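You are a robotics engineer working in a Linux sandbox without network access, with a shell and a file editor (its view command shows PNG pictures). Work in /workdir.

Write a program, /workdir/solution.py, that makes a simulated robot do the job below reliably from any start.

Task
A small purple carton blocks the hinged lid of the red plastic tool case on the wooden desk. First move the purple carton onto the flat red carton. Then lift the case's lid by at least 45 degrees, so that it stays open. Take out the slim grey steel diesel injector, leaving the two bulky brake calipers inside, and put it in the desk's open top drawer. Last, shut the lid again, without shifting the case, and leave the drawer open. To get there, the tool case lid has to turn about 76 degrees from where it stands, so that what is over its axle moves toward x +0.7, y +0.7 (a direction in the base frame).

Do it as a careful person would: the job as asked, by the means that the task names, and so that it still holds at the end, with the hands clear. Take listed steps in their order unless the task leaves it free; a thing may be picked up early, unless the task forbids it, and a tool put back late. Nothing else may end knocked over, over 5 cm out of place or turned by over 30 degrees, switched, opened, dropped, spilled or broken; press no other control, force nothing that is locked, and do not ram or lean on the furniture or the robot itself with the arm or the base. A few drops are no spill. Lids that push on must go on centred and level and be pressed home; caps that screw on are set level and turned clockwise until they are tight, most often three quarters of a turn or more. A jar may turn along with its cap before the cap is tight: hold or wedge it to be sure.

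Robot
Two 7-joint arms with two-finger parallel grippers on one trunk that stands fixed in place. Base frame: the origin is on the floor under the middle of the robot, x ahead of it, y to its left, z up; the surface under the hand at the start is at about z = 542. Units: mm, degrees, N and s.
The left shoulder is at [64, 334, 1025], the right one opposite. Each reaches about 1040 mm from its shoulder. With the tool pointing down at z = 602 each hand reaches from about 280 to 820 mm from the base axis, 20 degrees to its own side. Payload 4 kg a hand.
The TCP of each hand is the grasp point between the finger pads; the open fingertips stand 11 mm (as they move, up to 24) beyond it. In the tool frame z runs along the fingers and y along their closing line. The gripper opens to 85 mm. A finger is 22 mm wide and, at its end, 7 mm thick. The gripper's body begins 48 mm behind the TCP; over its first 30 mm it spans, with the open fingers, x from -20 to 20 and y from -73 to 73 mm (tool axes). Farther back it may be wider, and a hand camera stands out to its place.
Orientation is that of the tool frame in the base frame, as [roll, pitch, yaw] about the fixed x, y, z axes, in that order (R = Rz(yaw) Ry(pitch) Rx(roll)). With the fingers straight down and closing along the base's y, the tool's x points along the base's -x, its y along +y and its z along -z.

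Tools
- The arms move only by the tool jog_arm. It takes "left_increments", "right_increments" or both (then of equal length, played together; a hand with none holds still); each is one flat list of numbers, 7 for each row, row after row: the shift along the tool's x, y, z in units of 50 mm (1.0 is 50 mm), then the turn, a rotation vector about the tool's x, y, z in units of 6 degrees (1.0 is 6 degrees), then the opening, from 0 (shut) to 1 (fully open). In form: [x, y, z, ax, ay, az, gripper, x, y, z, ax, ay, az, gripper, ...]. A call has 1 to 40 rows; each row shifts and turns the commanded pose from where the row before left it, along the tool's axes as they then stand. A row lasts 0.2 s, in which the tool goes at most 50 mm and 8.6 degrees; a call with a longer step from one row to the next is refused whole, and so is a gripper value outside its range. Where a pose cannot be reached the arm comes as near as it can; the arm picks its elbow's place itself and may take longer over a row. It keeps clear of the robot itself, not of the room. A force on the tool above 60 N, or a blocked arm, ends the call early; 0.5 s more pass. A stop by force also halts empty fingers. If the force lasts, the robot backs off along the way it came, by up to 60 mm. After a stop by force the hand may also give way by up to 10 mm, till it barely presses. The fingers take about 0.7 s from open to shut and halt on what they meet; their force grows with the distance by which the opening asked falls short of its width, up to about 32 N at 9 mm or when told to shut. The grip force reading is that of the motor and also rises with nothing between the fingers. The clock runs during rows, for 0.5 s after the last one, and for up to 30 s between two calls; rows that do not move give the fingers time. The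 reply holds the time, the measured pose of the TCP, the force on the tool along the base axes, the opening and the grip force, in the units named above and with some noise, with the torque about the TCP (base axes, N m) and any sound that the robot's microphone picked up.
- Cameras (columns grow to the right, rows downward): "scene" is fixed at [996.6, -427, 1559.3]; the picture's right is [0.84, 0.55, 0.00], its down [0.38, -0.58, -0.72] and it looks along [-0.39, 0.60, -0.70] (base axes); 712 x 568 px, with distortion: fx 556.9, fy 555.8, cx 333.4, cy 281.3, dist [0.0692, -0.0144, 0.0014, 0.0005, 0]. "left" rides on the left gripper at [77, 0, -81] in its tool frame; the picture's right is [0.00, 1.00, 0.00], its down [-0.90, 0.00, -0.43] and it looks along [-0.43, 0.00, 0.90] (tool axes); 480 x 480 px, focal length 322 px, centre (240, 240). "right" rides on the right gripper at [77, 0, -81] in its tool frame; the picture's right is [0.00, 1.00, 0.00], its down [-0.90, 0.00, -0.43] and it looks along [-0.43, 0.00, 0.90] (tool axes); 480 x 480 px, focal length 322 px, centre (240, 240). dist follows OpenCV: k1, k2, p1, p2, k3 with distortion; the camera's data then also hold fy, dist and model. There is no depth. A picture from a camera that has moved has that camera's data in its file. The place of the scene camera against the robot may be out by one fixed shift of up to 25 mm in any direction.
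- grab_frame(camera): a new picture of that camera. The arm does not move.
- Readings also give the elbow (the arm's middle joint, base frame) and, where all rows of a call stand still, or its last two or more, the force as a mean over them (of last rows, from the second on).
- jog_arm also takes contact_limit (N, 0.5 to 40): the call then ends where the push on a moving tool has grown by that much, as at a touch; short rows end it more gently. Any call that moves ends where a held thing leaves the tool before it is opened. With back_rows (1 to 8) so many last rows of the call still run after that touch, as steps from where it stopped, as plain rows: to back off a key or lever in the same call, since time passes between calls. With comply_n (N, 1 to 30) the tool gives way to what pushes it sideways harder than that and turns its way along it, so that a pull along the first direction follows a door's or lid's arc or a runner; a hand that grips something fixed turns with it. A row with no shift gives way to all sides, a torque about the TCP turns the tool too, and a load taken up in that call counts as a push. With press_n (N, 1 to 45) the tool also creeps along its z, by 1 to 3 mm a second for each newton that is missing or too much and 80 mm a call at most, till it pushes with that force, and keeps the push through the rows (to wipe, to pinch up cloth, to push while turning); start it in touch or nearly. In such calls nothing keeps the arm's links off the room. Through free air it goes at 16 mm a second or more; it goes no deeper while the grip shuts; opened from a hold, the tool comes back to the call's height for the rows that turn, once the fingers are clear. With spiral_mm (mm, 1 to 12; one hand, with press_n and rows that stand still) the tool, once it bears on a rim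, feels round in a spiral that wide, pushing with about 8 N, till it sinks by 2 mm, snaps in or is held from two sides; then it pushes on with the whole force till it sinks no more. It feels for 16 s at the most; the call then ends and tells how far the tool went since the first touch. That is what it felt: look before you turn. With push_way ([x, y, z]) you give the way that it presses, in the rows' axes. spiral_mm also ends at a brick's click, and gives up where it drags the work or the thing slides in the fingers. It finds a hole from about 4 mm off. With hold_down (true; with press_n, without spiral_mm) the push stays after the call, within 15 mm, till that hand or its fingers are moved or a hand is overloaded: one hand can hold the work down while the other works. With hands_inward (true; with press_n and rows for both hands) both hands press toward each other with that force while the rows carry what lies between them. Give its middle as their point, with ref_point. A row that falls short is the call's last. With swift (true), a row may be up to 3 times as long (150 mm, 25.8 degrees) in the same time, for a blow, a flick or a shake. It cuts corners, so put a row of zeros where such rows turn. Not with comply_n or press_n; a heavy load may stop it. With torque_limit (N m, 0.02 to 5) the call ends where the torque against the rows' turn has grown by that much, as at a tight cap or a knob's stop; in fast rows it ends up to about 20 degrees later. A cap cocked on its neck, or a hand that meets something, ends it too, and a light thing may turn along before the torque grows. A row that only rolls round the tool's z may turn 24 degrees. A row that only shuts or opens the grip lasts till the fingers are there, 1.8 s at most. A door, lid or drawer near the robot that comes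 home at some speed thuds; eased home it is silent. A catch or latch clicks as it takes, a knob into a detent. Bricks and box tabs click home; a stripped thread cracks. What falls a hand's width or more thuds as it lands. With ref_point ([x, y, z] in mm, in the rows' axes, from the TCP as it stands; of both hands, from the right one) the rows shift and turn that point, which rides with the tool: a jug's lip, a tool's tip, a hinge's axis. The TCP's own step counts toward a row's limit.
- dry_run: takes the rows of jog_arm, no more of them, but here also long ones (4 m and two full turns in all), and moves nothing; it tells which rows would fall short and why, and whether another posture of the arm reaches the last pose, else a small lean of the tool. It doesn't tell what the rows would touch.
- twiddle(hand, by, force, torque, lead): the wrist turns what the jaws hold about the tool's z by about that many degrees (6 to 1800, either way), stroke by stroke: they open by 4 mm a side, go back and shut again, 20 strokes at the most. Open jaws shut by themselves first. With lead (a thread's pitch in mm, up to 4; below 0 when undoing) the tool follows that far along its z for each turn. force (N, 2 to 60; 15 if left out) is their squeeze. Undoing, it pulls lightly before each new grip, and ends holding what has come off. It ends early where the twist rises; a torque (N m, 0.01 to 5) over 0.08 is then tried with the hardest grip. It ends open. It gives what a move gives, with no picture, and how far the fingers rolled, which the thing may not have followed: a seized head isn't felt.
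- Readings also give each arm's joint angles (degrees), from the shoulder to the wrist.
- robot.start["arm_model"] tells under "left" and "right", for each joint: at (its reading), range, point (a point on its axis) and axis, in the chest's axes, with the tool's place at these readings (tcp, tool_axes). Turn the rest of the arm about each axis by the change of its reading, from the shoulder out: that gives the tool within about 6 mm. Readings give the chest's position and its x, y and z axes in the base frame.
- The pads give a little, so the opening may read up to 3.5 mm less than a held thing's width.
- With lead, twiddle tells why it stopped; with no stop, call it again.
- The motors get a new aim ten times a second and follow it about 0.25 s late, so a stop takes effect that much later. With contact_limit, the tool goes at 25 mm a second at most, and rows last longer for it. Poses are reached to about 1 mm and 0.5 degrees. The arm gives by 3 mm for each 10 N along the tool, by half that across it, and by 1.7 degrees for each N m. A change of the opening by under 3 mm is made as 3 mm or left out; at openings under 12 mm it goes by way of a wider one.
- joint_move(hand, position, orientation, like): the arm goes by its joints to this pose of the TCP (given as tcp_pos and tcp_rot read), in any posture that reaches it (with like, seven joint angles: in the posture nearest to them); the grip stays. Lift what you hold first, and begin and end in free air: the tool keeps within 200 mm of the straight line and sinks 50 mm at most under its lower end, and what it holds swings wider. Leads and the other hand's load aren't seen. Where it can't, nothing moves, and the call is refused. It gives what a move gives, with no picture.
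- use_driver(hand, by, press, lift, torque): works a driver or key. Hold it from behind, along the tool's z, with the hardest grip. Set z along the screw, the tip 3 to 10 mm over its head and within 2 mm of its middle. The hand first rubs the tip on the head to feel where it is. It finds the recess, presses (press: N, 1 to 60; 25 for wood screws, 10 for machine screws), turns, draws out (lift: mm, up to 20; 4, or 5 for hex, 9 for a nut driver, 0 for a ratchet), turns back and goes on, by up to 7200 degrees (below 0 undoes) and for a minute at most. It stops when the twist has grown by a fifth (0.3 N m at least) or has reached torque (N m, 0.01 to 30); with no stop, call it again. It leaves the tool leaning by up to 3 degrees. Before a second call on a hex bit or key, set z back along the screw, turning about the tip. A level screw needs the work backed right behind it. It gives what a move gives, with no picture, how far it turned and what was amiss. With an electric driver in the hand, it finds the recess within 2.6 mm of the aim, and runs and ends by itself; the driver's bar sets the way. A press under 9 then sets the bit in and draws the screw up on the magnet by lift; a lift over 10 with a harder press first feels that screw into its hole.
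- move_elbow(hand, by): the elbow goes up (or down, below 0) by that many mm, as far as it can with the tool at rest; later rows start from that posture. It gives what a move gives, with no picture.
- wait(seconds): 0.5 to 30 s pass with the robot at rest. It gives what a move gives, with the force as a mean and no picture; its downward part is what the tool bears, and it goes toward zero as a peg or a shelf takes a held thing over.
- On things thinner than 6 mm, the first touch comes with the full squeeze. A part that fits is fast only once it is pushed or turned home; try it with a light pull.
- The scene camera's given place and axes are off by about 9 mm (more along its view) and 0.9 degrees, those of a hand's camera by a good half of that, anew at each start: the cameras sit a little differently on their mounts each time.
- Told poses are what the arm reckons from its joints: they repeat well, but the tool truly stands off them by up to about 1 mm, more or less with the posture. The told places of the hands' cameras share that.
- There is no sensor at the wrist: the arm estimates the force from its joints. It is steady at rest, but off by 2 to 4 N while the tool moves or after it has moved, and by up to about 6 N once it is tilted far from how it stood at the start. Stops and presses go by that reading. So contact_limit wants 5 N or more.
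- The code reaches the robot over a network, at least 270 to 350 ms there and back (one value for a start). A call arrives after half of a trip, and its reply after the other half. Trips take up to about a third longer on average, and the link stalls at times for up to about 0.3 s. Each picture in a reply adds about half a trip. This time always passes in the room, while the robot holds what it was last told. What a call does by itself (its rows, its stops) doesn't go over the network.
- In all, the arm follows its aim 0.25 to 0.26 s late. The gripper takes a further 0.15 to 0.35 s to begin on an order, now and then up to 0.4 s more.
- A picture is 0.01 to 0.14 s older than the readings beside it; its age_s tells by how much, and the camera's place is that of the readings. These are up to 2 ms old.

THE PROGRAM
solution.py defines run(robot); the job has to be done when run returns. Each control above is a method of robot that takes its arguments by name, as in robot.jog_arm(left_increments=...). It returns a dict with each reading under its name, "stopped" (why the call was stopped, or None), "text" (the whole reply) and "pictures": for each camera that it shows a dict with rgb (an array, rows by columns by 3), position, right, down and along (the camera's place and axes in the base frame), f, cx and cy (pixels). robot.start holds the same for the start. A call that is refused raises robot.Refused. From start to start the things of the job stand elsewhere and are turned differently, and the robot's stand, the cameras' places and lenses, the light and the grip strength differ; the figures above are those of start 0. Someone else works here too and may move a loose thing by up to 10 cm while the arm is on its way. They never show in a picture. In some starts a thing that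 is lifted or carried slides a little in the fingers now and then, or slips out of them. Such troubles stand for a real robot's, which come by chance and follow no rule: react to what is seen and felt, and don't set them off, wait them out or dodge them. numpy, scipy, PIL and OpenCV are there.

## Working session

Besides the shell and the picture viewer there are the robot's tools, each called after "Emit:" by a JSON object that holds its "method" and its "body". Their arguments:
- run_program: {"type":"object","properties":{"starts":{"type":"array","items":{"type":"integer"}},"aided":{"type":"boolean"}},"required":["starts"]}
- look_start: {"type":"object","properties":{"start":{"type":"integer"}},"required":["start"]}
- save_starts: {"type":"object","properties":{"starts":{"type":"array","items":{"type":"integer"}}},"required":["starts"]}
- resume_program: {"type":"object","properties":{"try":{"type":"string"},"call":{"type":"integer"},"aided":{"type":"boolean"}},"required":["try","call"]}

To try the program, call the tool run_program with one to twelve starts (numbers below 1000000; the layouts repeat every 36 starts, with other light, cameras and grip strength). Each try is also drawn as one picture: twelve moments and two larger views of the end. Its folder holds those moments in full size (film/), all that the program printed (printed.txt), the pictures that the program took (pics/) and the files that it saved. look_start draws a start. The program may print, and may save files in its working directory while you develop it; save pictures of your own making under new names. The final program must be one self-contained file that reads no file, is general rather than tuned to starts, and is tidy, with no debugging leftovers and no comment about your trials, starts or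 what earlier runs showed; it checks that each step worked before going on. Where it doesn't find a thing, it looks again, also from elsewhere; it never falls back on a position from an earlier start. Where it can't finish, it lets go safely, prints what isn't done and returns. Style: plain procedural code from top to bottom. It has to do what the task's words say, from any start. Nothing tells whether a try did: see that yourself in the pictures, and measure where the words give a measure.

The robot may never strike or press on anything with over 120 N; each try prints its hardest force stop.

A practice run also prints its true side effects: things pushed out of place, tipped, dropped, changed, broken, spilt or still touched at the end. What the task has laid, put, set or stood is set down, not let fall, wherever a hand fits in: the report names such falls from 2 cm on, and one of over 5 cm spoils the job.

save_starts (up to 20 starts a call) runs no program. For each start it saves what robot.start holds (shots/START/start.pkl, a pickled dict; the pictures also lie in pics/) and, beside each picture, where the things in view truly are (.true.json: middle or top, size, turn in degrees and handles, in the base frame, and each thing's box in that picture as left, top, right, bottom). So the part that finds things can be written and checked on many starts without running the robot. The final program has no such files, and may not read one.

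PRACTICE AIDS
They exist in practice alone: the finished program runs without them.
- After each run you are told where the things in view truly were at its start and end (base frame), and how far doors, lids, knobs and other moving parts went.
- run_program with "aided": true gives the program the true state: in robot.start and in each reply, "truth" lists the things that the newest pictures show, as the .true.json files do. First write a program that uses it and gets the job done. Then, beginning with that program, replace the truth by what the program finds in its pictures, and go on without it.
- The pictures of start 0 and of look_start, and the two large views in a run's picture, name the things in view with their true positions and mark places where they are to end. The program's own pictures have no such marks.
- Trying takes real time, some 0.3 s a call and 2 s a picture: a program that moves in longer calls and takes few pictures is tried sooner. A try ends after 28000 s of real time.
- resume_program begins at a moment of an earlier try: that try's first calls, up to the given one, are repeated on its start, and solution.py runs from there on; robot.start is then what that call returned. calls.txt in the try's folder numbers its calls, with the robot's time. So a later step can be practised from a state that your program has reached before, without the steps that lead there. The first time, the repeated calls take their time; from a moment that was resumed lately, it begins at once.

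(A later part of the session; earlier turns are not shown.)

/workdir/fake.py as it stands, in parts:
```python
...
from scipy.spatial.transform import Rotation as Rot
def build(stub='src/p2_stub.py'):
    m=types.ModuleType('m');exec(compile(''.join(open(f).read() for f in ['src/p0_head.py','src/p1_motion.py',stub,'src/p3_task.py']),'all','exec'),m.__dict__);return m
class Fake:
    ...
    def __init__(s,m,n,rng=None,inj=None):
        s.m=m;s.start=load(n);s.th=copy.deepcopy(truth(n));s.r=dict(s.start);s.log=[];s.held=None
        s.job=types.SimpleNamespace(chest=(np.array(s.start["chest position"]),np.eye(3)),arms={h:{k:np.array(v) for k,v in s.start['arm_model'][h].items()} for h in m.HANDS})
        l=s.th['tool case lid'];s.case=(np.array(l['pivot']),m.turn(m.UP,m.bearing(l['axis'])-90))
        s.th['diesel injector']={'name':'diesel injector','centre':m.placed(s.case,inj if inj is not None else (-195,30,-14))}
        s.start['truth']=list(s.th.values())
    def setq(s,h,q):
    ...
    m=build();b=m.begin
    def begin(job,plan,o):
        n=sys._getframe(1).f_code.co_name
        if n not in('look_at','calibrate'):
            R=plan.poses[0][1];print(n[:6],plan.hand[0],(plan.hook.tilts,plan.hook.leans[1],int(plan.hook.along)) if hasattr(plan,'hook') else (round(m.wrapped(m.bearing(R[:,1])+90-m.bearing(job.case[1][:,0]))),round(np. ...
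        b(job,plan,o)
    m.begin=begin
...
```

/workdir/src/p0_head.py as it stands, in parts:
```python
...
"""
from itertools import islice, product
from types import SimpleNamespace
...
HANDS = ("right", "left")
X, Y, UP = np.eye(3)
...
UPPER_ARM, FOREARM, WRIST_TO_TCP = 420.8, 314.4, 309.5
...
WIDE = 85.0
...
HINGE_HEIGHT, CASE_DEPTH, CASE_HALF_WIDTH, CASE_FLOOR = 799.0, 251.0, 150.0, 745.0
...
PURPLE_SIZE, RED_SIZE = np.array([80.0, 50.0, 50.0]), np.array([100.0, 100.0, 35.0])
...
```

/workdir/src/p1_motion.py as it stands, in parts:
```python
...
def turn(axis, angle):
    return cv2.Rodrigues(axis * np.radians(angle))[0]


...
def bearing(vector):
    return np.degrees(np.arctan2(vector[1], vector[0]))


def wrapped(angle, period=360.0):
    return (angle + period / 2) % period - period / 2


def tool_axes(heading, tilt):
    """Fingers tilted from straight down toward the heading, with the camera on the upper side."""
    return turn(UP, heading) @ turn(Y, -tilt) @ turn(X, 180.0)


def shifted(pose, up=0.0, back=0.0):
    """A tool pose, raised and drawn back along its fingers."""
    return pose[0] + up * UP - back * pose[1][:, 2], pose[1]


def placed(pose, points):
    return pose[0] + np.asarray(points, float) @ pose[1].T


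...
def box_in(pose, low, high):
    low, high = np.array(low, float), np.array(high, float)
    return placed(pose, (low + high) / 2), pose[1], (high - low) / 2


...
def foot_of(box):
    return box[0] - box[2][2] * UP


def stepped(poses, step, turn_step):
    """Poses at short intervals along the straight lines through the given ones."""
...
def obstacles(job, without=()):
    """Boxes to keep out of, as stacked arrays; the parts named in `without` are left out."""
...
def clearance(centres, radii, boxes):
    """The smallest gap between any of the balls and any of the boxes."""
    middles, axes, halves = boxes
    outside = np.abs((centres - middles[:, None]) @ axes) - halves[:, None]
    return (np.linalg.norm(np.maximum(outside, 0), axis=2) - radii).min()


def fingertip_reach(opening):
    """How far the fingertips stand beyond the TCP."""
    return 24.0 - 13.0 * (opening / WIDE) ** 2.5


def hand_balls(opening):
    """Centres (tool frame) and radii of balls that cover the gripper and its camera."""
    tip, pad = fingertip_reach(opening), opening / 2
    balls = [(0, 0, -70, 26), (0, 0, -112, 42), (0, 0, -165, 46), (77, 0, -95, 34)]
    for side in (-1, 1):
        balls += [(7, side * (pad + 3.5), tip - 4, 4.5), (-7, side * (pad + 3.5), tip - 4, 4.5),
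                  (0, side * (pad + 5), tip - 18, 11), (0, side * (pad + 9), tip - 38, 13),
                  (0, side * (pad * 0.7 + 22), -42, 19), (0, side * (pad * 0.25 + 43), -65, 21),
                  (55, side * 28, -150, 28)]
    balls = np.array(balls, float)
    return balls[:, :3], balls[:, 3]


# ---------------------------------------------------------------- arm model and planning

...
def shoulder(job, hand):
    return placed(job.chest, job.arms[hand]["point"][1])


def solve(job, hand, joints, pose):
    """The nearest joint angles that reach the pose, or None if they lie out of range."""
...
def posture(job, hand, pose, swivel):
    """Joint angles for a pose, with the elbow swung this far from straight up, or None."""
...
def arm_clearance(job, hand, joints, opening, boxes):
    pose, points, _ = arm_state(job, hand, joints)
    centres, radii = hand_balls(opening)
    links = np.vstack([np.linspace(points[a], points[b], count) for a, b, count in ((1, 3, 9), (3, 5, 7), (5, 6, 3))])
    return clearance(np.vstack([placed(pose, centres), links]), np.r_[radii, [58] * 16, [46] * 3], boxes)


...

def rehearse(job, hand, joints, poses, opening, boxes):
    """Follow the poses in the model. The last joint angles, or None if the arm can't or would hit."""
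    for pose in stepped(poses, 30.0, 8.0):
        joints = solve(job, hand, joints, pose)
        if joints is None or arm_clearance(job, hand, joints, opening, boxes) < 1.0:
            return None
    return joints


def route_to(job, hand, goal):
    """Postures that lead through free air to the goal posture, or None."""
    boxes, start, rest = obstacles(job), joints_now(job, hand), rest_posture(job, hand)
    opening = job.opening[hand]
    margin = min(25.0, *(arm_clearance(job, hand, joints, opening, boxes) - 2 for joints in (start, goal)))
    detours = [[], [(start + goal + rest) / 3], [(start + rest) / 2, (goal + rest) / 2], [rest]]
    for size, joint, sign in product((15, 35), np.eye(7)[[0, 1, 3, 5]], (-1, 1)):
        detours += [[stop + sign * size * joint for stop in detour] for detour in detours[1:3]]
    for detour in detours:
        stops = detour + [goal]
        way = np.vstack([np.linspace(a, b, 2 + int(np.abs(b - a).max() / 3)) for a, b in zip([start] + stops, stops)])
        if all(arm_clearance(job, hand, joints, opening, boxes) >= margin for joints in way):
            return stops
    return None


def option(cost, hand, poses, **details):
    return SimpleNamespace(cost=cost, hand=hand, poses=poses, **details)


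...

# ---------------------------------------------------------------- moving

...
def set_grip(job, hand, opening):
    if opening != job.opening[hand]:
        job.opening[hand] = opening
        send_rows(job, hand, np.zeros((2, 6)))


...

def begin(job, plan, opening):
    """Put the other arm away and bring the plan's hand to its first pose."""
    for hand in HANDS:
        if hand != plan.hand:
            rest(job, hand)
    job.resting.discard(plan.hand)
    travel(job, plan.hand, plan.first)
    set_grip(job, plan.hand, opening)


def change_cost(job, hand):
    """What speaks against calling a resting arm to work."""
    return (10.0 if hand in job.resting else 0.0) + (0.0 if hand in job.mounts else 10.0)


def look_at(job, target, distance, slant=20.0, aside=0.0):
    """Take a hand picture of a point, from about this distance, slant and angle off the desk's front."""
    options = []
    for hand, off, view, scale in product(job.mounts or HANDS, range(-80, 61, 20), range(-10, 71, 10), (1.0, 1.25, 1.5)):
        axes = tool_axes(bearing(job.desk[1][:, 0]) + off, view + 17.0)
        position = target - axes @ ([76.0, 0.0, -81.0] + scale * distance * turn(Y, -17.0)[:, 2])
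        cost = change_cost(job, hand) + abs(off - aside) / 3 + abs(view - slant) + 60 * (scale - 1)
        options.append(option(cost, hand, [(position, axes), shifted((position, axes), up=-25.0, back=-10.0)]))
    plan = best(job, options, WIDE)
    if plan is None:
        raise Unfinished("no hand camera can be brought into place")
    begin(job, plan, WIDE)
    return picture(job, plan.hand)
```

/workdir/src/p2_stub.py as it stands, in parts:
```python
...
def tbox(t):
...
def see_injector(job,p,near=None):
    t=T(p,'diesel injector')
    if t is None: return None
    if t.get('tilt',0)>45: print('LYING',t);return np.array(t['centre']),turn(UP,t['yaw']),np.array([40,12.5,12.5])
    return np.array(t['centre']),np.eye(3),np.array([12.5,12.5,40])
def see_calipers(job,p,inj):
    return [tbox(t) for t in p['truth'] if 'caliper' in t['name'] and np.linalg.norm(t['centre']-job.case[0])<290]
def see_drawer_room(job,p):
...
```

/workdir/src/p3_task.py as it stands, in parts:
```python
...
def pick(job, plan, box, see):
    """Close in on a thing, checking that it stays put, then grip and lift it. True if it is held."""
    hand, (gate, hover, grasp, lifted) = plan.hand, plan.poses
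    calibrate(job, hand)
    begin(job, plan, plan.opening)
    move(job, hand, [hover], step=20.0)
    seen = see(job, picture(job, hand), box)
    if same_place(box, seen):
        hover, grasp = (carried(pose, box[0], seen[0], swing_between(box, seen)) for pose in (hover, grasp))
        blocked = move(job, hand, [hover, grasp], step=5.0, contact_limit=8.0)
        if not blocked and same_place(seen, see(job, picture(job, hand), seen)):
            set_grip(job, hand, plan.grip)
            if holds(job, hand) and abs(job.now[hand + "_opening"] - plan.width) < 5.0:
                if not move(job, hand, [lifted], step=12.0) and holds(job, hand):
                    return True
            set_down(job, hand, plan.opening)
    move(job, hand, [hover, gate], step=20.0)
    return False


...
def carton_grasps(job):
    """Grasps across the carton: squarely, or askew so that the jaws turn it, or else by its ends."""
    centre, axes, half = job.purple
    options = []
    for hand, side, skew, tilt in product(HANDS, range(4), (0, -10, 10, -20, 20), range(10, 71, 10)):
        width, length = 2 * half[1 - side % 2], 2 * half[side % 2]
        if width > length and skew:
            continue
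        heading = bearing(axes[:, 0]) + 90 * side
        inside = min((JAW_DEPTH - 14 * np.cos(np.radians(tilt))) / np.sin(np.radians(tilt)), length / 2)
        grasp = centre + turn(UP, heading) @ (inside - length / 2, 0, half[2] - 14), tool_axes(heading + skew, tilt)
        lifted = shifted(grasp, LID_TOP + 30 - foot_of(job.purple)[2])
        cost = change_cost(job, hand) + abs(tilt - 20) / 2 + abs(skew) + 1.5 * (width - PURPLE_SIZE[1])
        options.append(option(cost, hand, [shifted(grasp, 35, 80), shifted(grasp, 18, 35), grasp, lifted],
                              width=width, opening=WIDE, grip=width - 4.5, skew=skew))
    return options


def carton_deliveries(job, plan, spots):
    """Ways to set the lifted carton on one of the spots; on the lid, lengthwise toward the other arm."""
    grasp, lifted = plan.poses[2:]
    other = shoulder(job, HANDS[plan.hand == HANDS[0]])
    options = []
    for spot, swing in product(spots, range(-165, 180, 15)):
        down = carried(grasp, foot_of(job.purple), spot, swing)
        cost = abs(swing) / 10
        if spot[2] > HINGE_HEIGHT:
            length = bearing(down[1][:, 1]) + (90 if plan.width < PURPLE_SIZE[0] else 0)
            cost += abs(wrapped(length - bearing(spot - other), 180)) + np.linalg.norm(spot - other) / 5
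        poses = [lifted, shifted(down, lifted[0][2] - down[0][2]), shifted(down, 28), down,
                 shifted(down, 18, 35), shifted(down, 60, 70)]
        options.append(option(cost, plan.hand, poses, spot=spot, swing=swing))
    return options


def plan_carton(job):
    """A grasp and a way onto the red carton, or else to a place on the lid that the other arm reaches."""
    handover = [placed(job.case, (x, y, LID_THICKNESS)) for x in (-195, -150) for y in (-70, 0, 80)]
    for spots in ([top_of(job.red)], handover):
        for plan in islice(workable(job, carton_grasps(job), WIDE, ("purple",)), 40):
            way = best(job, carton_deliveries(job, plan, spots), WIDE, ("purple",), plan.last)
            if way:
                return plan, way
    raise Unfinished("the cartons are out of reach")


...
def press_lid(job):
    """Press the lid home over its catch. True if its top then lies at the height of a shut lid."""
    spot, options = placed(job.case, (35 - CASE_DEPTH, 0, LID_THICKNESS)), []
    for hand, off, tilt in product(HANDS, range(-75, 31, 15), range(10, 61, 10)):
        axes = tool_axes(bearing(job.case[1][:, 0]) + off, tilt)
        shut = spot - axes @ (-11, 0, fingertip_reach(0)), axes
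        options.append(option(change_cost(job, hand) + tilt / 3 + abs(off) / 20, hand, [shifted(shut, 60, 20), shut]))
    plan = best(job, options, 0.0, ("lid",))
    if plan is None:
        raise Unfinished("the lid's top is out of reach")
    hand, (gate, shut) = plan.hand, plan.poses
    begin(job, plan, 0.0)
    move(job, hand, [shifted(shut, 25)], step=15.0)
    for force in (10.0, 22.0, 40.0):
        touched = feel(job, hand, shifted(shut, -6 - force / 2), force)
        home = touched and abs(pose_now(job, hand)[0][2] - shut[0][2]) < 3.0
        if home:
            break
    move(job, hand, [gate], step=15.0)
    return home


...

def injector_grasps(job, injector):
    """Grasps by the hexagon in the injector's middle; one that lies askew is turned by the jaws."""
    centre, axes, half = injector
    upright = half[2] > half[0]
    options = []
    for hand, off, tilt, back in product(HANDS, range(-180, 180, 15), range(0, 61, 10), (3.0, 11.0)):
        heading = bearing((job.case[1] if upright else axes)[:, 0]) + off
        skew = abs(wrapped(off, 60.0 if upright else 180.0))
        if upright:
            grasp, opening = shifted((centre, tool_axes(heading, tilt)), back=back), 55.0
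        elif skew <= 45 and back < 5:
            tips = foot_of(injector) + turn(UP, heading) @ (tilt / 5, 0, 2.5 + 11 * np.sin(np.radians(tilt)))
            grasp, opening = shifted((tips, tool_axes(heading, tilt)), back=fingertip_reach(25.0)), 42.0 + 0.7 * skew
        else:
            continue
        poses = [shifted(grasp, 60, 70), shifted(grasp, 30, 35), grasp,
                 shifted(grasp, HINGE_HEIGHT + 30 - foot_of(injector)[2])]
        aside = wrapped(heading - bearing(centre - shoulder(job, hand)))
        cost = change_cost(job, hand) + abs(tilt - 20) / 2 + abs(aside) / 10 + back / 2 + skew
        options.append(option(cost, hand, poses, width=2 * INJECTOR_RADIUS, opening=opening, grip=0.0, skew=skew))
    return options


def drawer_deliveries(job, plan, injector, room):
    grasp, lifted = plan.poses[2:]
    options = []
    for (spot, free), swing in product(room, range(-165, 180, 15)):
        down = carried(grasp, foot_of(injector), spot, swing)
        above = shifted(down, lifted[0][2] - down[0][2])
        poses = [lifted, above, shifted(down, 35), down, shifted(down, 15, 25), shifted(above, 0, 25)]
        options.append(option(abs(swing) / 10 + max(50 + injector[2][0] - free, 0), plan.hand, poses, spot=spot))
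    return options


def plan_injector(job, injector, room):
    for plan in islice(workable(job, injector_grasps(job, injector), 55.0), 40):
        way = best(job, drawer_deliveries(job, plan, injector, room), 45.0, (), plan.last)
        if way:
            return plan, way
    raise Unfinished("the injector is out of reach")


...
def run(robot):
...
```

View /tmp/m.png

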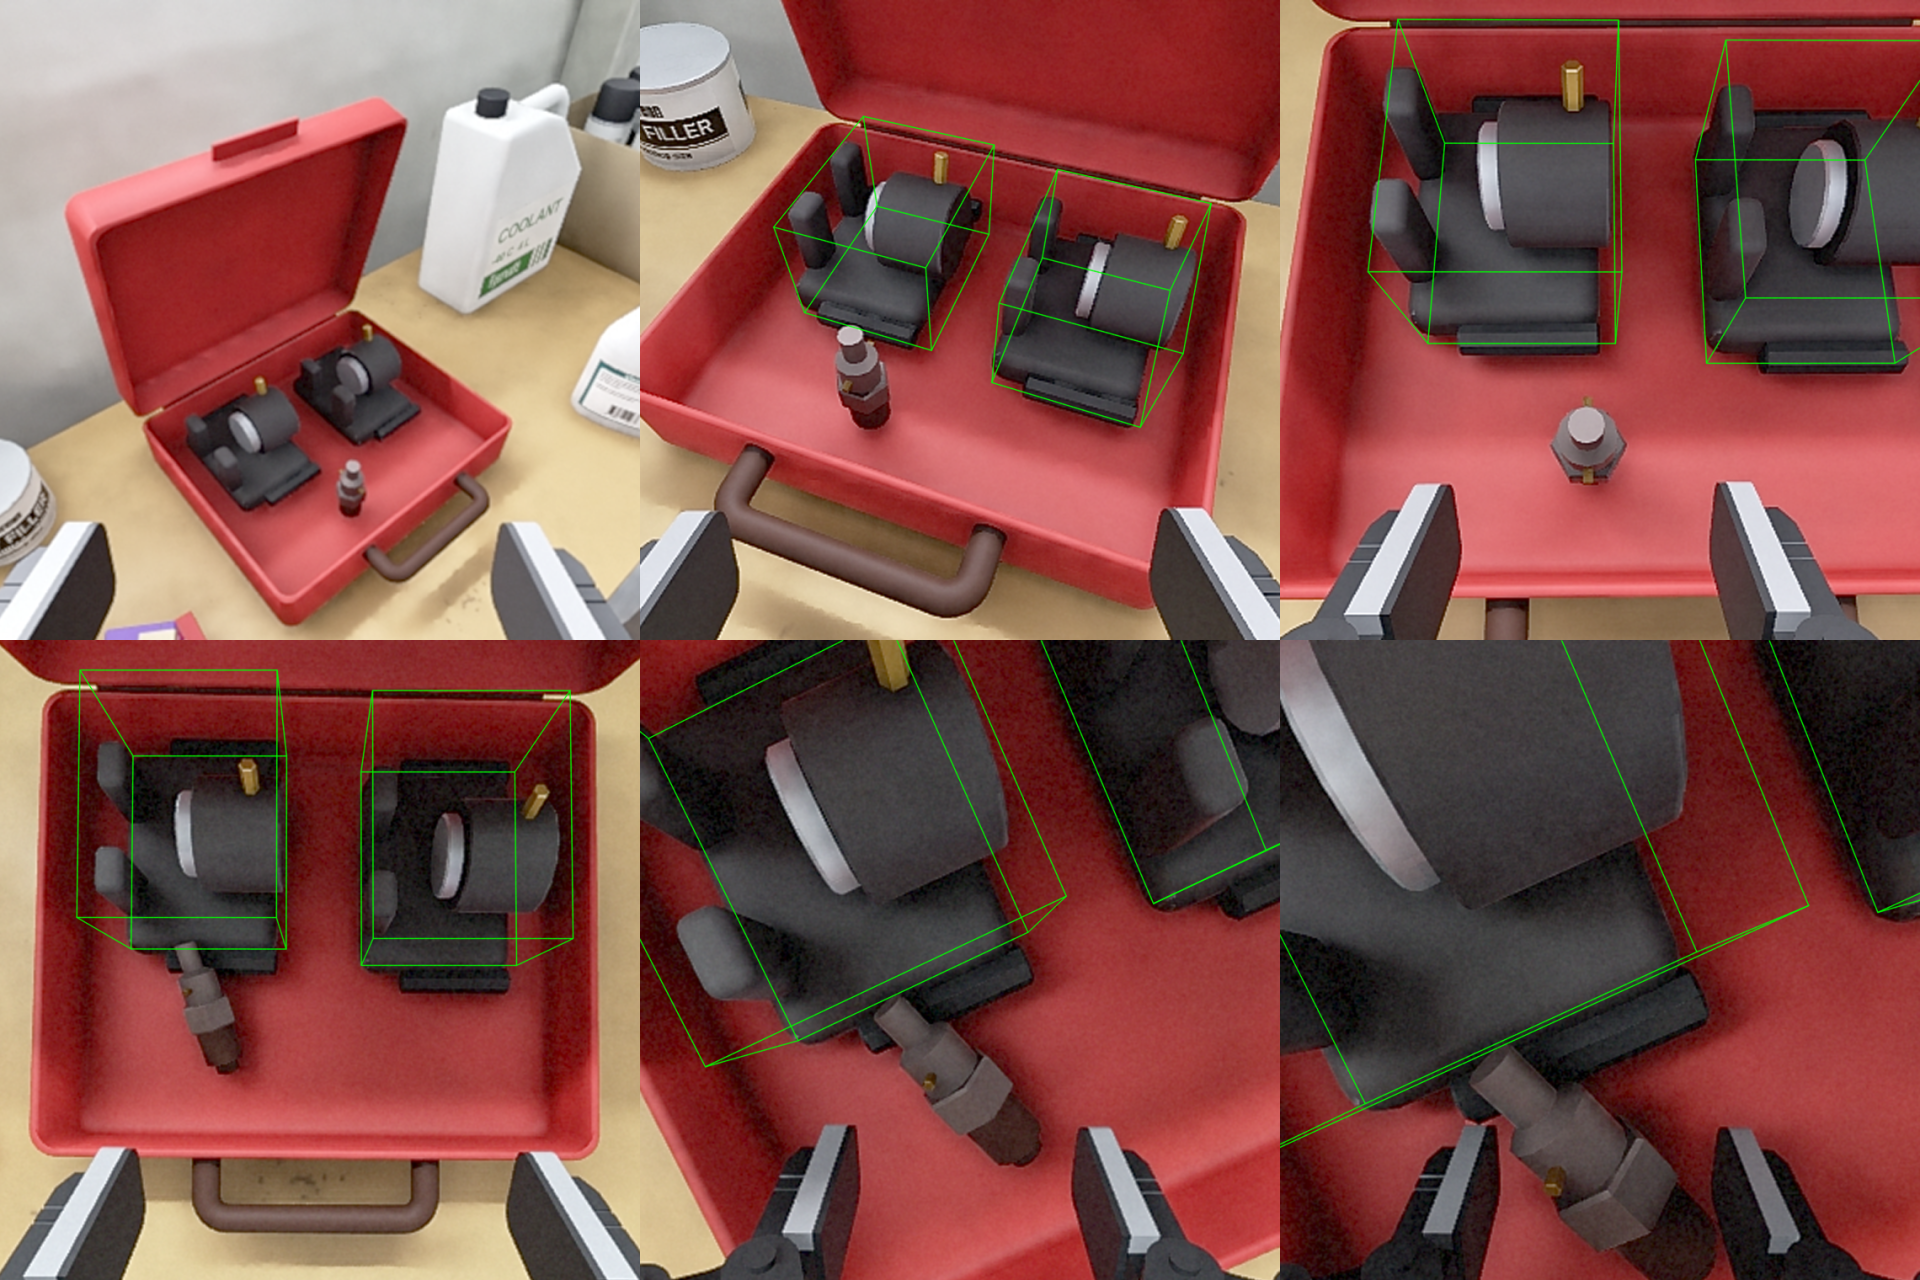

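```bash
cd /workdir && export OMP_NUM_THREADS=1 && python3 - <<'E'
s=open('src/p1_motion.py').read()
old=s[s.index('def hand_balls'):s.index('# ---------------------------------------------------------------- arm model')]
new='''@cache
def hand_balls(opening):
    """Centres (tool frame) and radii of balls that cover the gripper and its camera."""
    tip, pad, spread = fingertip_reach(opening), opening / 2, opening / WIDE
    knuckle, crank = np.array([7, pad + 23, tip - 50, 9]), np.array([4, 52 + 7 * spread, -63 - 24 * spread, 14])
    finger = [(7.5, pad + 3.5, tip - 3.5, 3.6), (7, pad + 4.5, tip - 13, 5), (7, pad + 7, tip - 25, 7),
              (6, pad + 12, tip - 37, 9), (13, pad + 7, tip - 45, 8), (11, pad * 0.6 + 10, tip - 62, 10),
              knuckle, (knuckle + crank) / 2, crank, (0, 18, -68, 22)]
    balls = [np.multiply(ball, (x, y, 1, 1)) for ball, x, y in product(finger, (-1, 1), (-1, 1))]
    balls += [(0, 0, -112, 42), (0, 0, -165, 46), (77, 0, -95, 34), (55, 28, -150, 28), (55, -28, -150, 28)]
    return np.array(balls)[:, :3], np.array(balls)[:, 3]


'''
s=s.replace(old,new)
old=s[s.index('def option'):s.index('# ---------------------------------------------------------------- moving')]
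new='''def option(cost, hand, poses, opening=WIDE, **details):
    return SimpleNamespace(cost=cost, hand=hand, poses=poses, opening=opening, **details)


def workable(job, options, without=(), joints=None):
    """Yield the options that the arm can follow, the easiest and roomiest first.

    They are followed from the given joint angles, or else from a posture chosen for their first pose.
    """
    boxes, ranked = obstacles(job, without), []
    for plan in options:
        wrists = np.array([shifted(pose, back=WRIST_TO_TCP)[0] for pose in plan.poses])
        span = np.linalg.norm(wrists - shoulder(job, plan.hand), axis=1).max()
        if span > UPPER_ARM + FOREARM - 4:
            continue
        centres, radii = hand_balls(plan.opening)
        gap = min(clearance(placed(pose, centres), radii, boxes) for pose in plan.poses)
        if gap >= 1.0:
            ranked.append((plan.cost + max(span - 690, 0) / 2 + 3 * max(12 - gap, 0), plan))
    ranked = [plan for _, plan in sorted(ranked, key=lambda entry: entry[0])[:200]]
    for swivels, plan in product([(0, 30, -30), (60, -60, 90, -90)] if joints is None else [(None,)], ranked):
        for swivel in swivels:
            plan.first = joints if swivel is None else posture(job, plan.hand, plan.poses[0], swivel)
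            if plan.first is None:
                continue
            plan.last = rehearse(job, plan, boxes)
            if plan.last is not None and (swivel is None or route_to(job, plan.hand, plan.first)):
                plan.swivel = swivel
                yield plan
                break


def best(job, options, without=(), joints=None):
    return next(workable(job, options, without, joints), None)


'''
s=s.replace(old,new)
old=s[s.index('def rehearse'):s.index('def route_to')]
new='''def rehearse(job, plan, boxes):
    """Follow a plan in the model. The last joint angles, or None if the arm can't or would hit."""
    joints = plan.first
    for pose in stepped(plan.poses, 20.0, 8.0):
        joints = solve(job, plan.hand, joints, pose)
        if joints is None or arm_clearance(job, plan.hand, joints, plan.opening, boxes) < 1.0:
            return None
    return joints


'''
s=s.replace(old,new)
s=s.replace("def begin(job, plan, opening):","def begin(job, plan):").replace("set_grip(job, plan.hand, opening)","set_grip(job, plan.hand, plan.opening)")
s=s.replace("best(job, options, WIDE)","best(job, options)").replace("begin(job, plan, WIDE)","begin(job, plan)")
open('src/p1_motion.py','w').write(s)
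s=open('src/p0_head.py').read()
s=s.replace("from itertools","from functools import cache\nfrom itertools")
open('src/p0_head.py','w').write(s)

s=open('src/p3_task.py').read()
s=s.replace("best(job, options, WIDE)","best(job, options)").replace("begin(job, plan, WIDE)","begin(job, plan)").replace("begin(job, plan, plan.opening)","begin(job, plan)").replace("begin(job, plan, 0.0)","begin(job, plan)")
s=s.replace(', WIDE, ("',', ("').replace('best(job, options, 0.0, ("lid",))','best(job, options, ("lid",))').replace("[shifted(shut, 60, 20), shut]))","[shifted(shut, 60, 20), shut], 0.0))")
s=s.replace("injector_grasps(job, injector), 55.0)","injector_grasps(job, injector))").replace("room), 45.0, (), plan.last)","room), (), plan.last)").replace("plan.hand, poses, spot=spot))","plan.hand, poses, 45.0, spot=spot))").replace("width=width, opening=WIDE, grip","width=width, grip")
old=s[s.index('def injector_grasps'):s.index('def drawer_deliveries')]
new='''def injector_grasp(job, injector, grasp, opening, cost):
    """The options of both hands to take the injector in this pose."""
    poses = [shifted(grasp, 60, 70), shifted(grasp, 30, 35), grasp,
             shifted(grasp, HINGE_HEIGHT + 30 - foot_of(injector)[2])]
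    for hand in HANDS:
        aside = wrapped(bearing(grasp[1][:, 0]) - bearing(grasp[0] - shoulder(job, hand)))
        yield option(cost + change_cost(job, hand) + abs(aside) / 10, hand, poses, opening, widths=(14, 33), grip=0.0)


def injector_grasps(job, injector):
    """Grasps as near as may be to the hexagon in the injector's middle; if it lies askew, the jaws turn it."""
    centre, axes, half = injector
    if half[2] > half[0]:
        for off, tilt, back in product(range(-180, 180, 15), range(0, 61, 10), (-5.0, 3.0, 11.0)):
            grasp = shifted((centre, tool_axes(bearing(job.case[1][:, 0]) + off, tilt)), back=back)
            yield from injector_grasp(job, injector, grasp, 55.0, abs(tilt - 15) / 2 + back / 2 + abs(wrapped(off, 60)))
        return
    for end, skew, tilt, along in product((0, 180), range(-45, 46, 15), range(-10, 51, 10), (0, -12, 12, -24, 24)):
        if abs(along) + abs(skew) <= 45:
            heading = bearing(axes[:, 0]) + end + skew
            tips = turn(UP, heading) @ (tilt / 5, 0, 2.5 + 11 * abs(np.sin(np.radians(tilt))))
            grasp = shifted((foot_of(injector) + along * axes[:, 0] + tips, tool_axes(heading, tilt)), back=fingertip_reach(20.0))
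            yield from injector_grasp(job, injector, grasp, 40.0 + 0.6 * abs(skew), abs(tilt - 15) / 2 + abs(along) + abs(skew))


'''
s=s.replace(old,new)
s=s.replace("width=width, grip=width - 4.5","widths=(width - 4, width + 4), grip=width - 4.5").replace("plan.width < PURPLE_SIZE[0]","plan.grip < PURPLE_SIZE[1]").replace('abs(job.now[hand + "_opening"] - plan.width) < 5.0','plan.widths[0] < job.now[hand + "_opening"] < plan.widths[1]')
open('src/p3_task.py','w').write(s)
s=open('src/p2_stub.py').read()
s=s.replace("print('LYING',t);return np.array(t['centre']),turn(UP,t['yaw'])","return np.array(t['centre']),turn(UP,t['yaw']+90)")
s=s.replace("    return [tbox(t) for t in p['truth'] if 'caliper' in t['name'] and np.linalg.norm(t['centre']-job.case[0])<290]","    return [box_in(tbox(t),*b) for t in p['truth'] if 'caliper' in t['name'] and np.linalg.norm(t['centre']-job.case[0])<290 for b in (((-66,-47,-37),(66,47,-13)),((-45,-47,-37),(45,47,37)))]")
open('src/p2_stub.py','w').write(s)
s=open('fake.py').read()
s=s.replace("def begin(job,plan,o):","def begin(job,plan):").replace("b(job,plan,o)","b(job,plan)").replace("[int(plan.width),plan.skew] if hasattr(plan,'width')","[int(plan.grip),plan.skew] if hasattr(plan,'skew')")
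s=s.replace("        s.start['truth']=","""        for k,c in(('a caliper',(-75,68,-17)),('b caliper',(-85,-73,-17))): s.th[k]={'name':k,'centre':m.placed(s.case,c),'yaw':m.bearing(s.case[1][:,0]),'size':[120,95,74]}
        s.start['truth']=""")
open('fake.py','w').write(s)
E
cat > dbg3.py <<'E'
import sys,numpy as np,time
from fake import *
m=build()
class Done(Exception):pass
def plan_injector(job,inj,room):
    t=time.time()
    for x,y in [(-215,30),(-200,30),(-185,30),(-170,30),(-185,80),(-190,-40)]:
        row=[]
        for yaw in range(0,180,15):
            b=(m.placed(job.case,(x,y,-41.5)),job.case[1]@m.turn(m.UP,yaw),np.array([40,12.5,12.5]))
            p=m.best(job,m.injector_grasps(job,b));row.append(' -- ' if p is None else '%s%3d'%(p.hand[0],p.cost))
        print('  ',x,y,*row)
    print(time.time()-t)
    raise Done
m.plan_injector=plan_injector
for n in map(int,sys.argv[1:]):
    print(n)
    try:m.run(Fake(m,n))
    except Done: pass
E
(python3 dbg3.py 2 0 20 > /tmp/a.txt & python3 dbg3.py 28 22 29 >/tmp/b.txt; wait); cat /tmp/a.txt /tmp/b.txt
```

```text
2
   -215 30 r  4 r 10 r 24 r 54 r 62  --   --   --  r 57 r 34 r 20 r  7
   -200 30 r  4 r  5 r  7 r 20 r 12 r 28  --  r 53 r 23 r 17 r  3 r  2
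   -185 30 r  4 r  5 r  7 r  8 r 10 r 11 r  9 r  8 r  6 r  5 r  3 r  2
   -170 30 r  4 r  5 r  7 r  8 r 27 r 52 r 53 r 25 r 19 r  5 r  3 r  2
   -185 80 r  3 r  5 r  6 r  8 r  9 r 11 r 10 r  8 r  7 r  5 r  4 r  2
   -190 -40 r  4 r  6 r  7 r  9 r 10 r 12 r 14 r  7 r  6 r  4 r  3 r  3
6.8268537521362305
0
   -215 30 r 16 r 34 r 46 l 71 l 56  --   --   --   --   --  r 27 r 31
   -200 30 r  4 r 22 r 37 r 49 l 32 l 43  --   --  l 47 r 34 r 20 r  2
   -185 30 r  9 r 10 r 25 r 40 r 55 l 39 l 24 l 23 l 23 r 10 r  8 r  7
   -170 30 r  9 r 15 r 30 r 45 r 60 r 62  --  l 40 l 34 r 15 r  8 r  7
   -185 80 r  8 r 10 r 25 r 40 l 40 l 26 l 25 l 23 l 22 r 10 r  9 r  7
   -190 -40 r  9 r 24 r 39 r 54  --  l 55 l 29 l 40 l 40 r 21 r  8 r  8
5.1610496044158936
20
   -215 30 r  5 r 12 r 25 r 24 r 40  --   --   --   --  r 55 r 19 r  9
   -200 30 r  5 r  7 r  8 r 22 r 11 r 27  --  r 52 r 29 r 15 r  2 r  4
   -185 30 r  5 r  7 r  8 r 10 r 11 r  9 r  8 r  7 r  5 r  3 r  2 r  4
   -170 30 r  5 r  6 r  8 r  9 r 38 r 53 r 54 r 24 r 17 r  4 r  2 r  3
   -185 80 r  5 r  6 r  8 r  9 r 11 r 15 r  8 r  7 r  5 r  4 r  2 r  3
   -190 -40 r  6 r  7 r  9 r 24 r 52 r 38 r 13 r  6 r  4 r  3 r  3 r  4
6.051246643066406
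28
   -215 30  --   --   --   --   --   --   --   --   --   --   --   -- 
   -200 30  --   --   --   --   --   --   --   --   --   --   --   -- 
   -185 30  --   --   --   --   --   --   --   --  l  8 l  8 l 60  -- 
   -170 30 l 44  --   --   --   --   --   --  l 26 l 20 l 13 l 14 l 29
   -185 80 l 26  --   --   --   --  l 31 l 16 l  9 l  8 l  8 l  9 l 11
   -190 -40  --   --   --   --   --   --   --   --   --   --   --   -- 
2.8977415561676025
22
   -215 30 r 38 r 53  --   --   --   --   --   --   --   --   --  r 53
   -200 30 r 26 r 41 r 56  --   --   --   --   --   --   --  r 52 r 37
   -185 30 r 14 r 29 r 44 r 59  --   --  l 32 l 18 l 17 l 19 r 40 r 25
   -170 30 r 14 r 29 r 44 r 59  --   --   --  l 35 l 29 l 24 r 13 r 12
   -185 80 r 14 r 29 r 44 r 57  --  l 35 l 20 l 18 l 17 l 19 l 20 r  7
   -190 -40 r 40 r 55  --   --   --   --   --   --   --   --   --  r 58
3.825789451599121
29
   -215 30 r 48 r 63  --   --   --   --   --   --   --   --   --  l 36
   -200 30 r 36 r 51 r 66  --   --  l 23  --   --   --  l 33 l 22 l 24
   -185 30 r 24 l 42 l 57 r 69  --  l 25 l 10 l  8 l  7 l  9 l 10 l 25
   -170 30 l 31 l 46 l 61 r 69  --   --   --  l 21 l 19 l  8 l 10 l 16
   -185 80 l 18 l 28 l 48 r 67 l 34 l 20 l  5 l  4 l  2 l  3 l  5 l 11
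   -190 -40  --  r 68  --   --   --   --  l 34  --   --   --   --  r 68
3.9487082958221436
```

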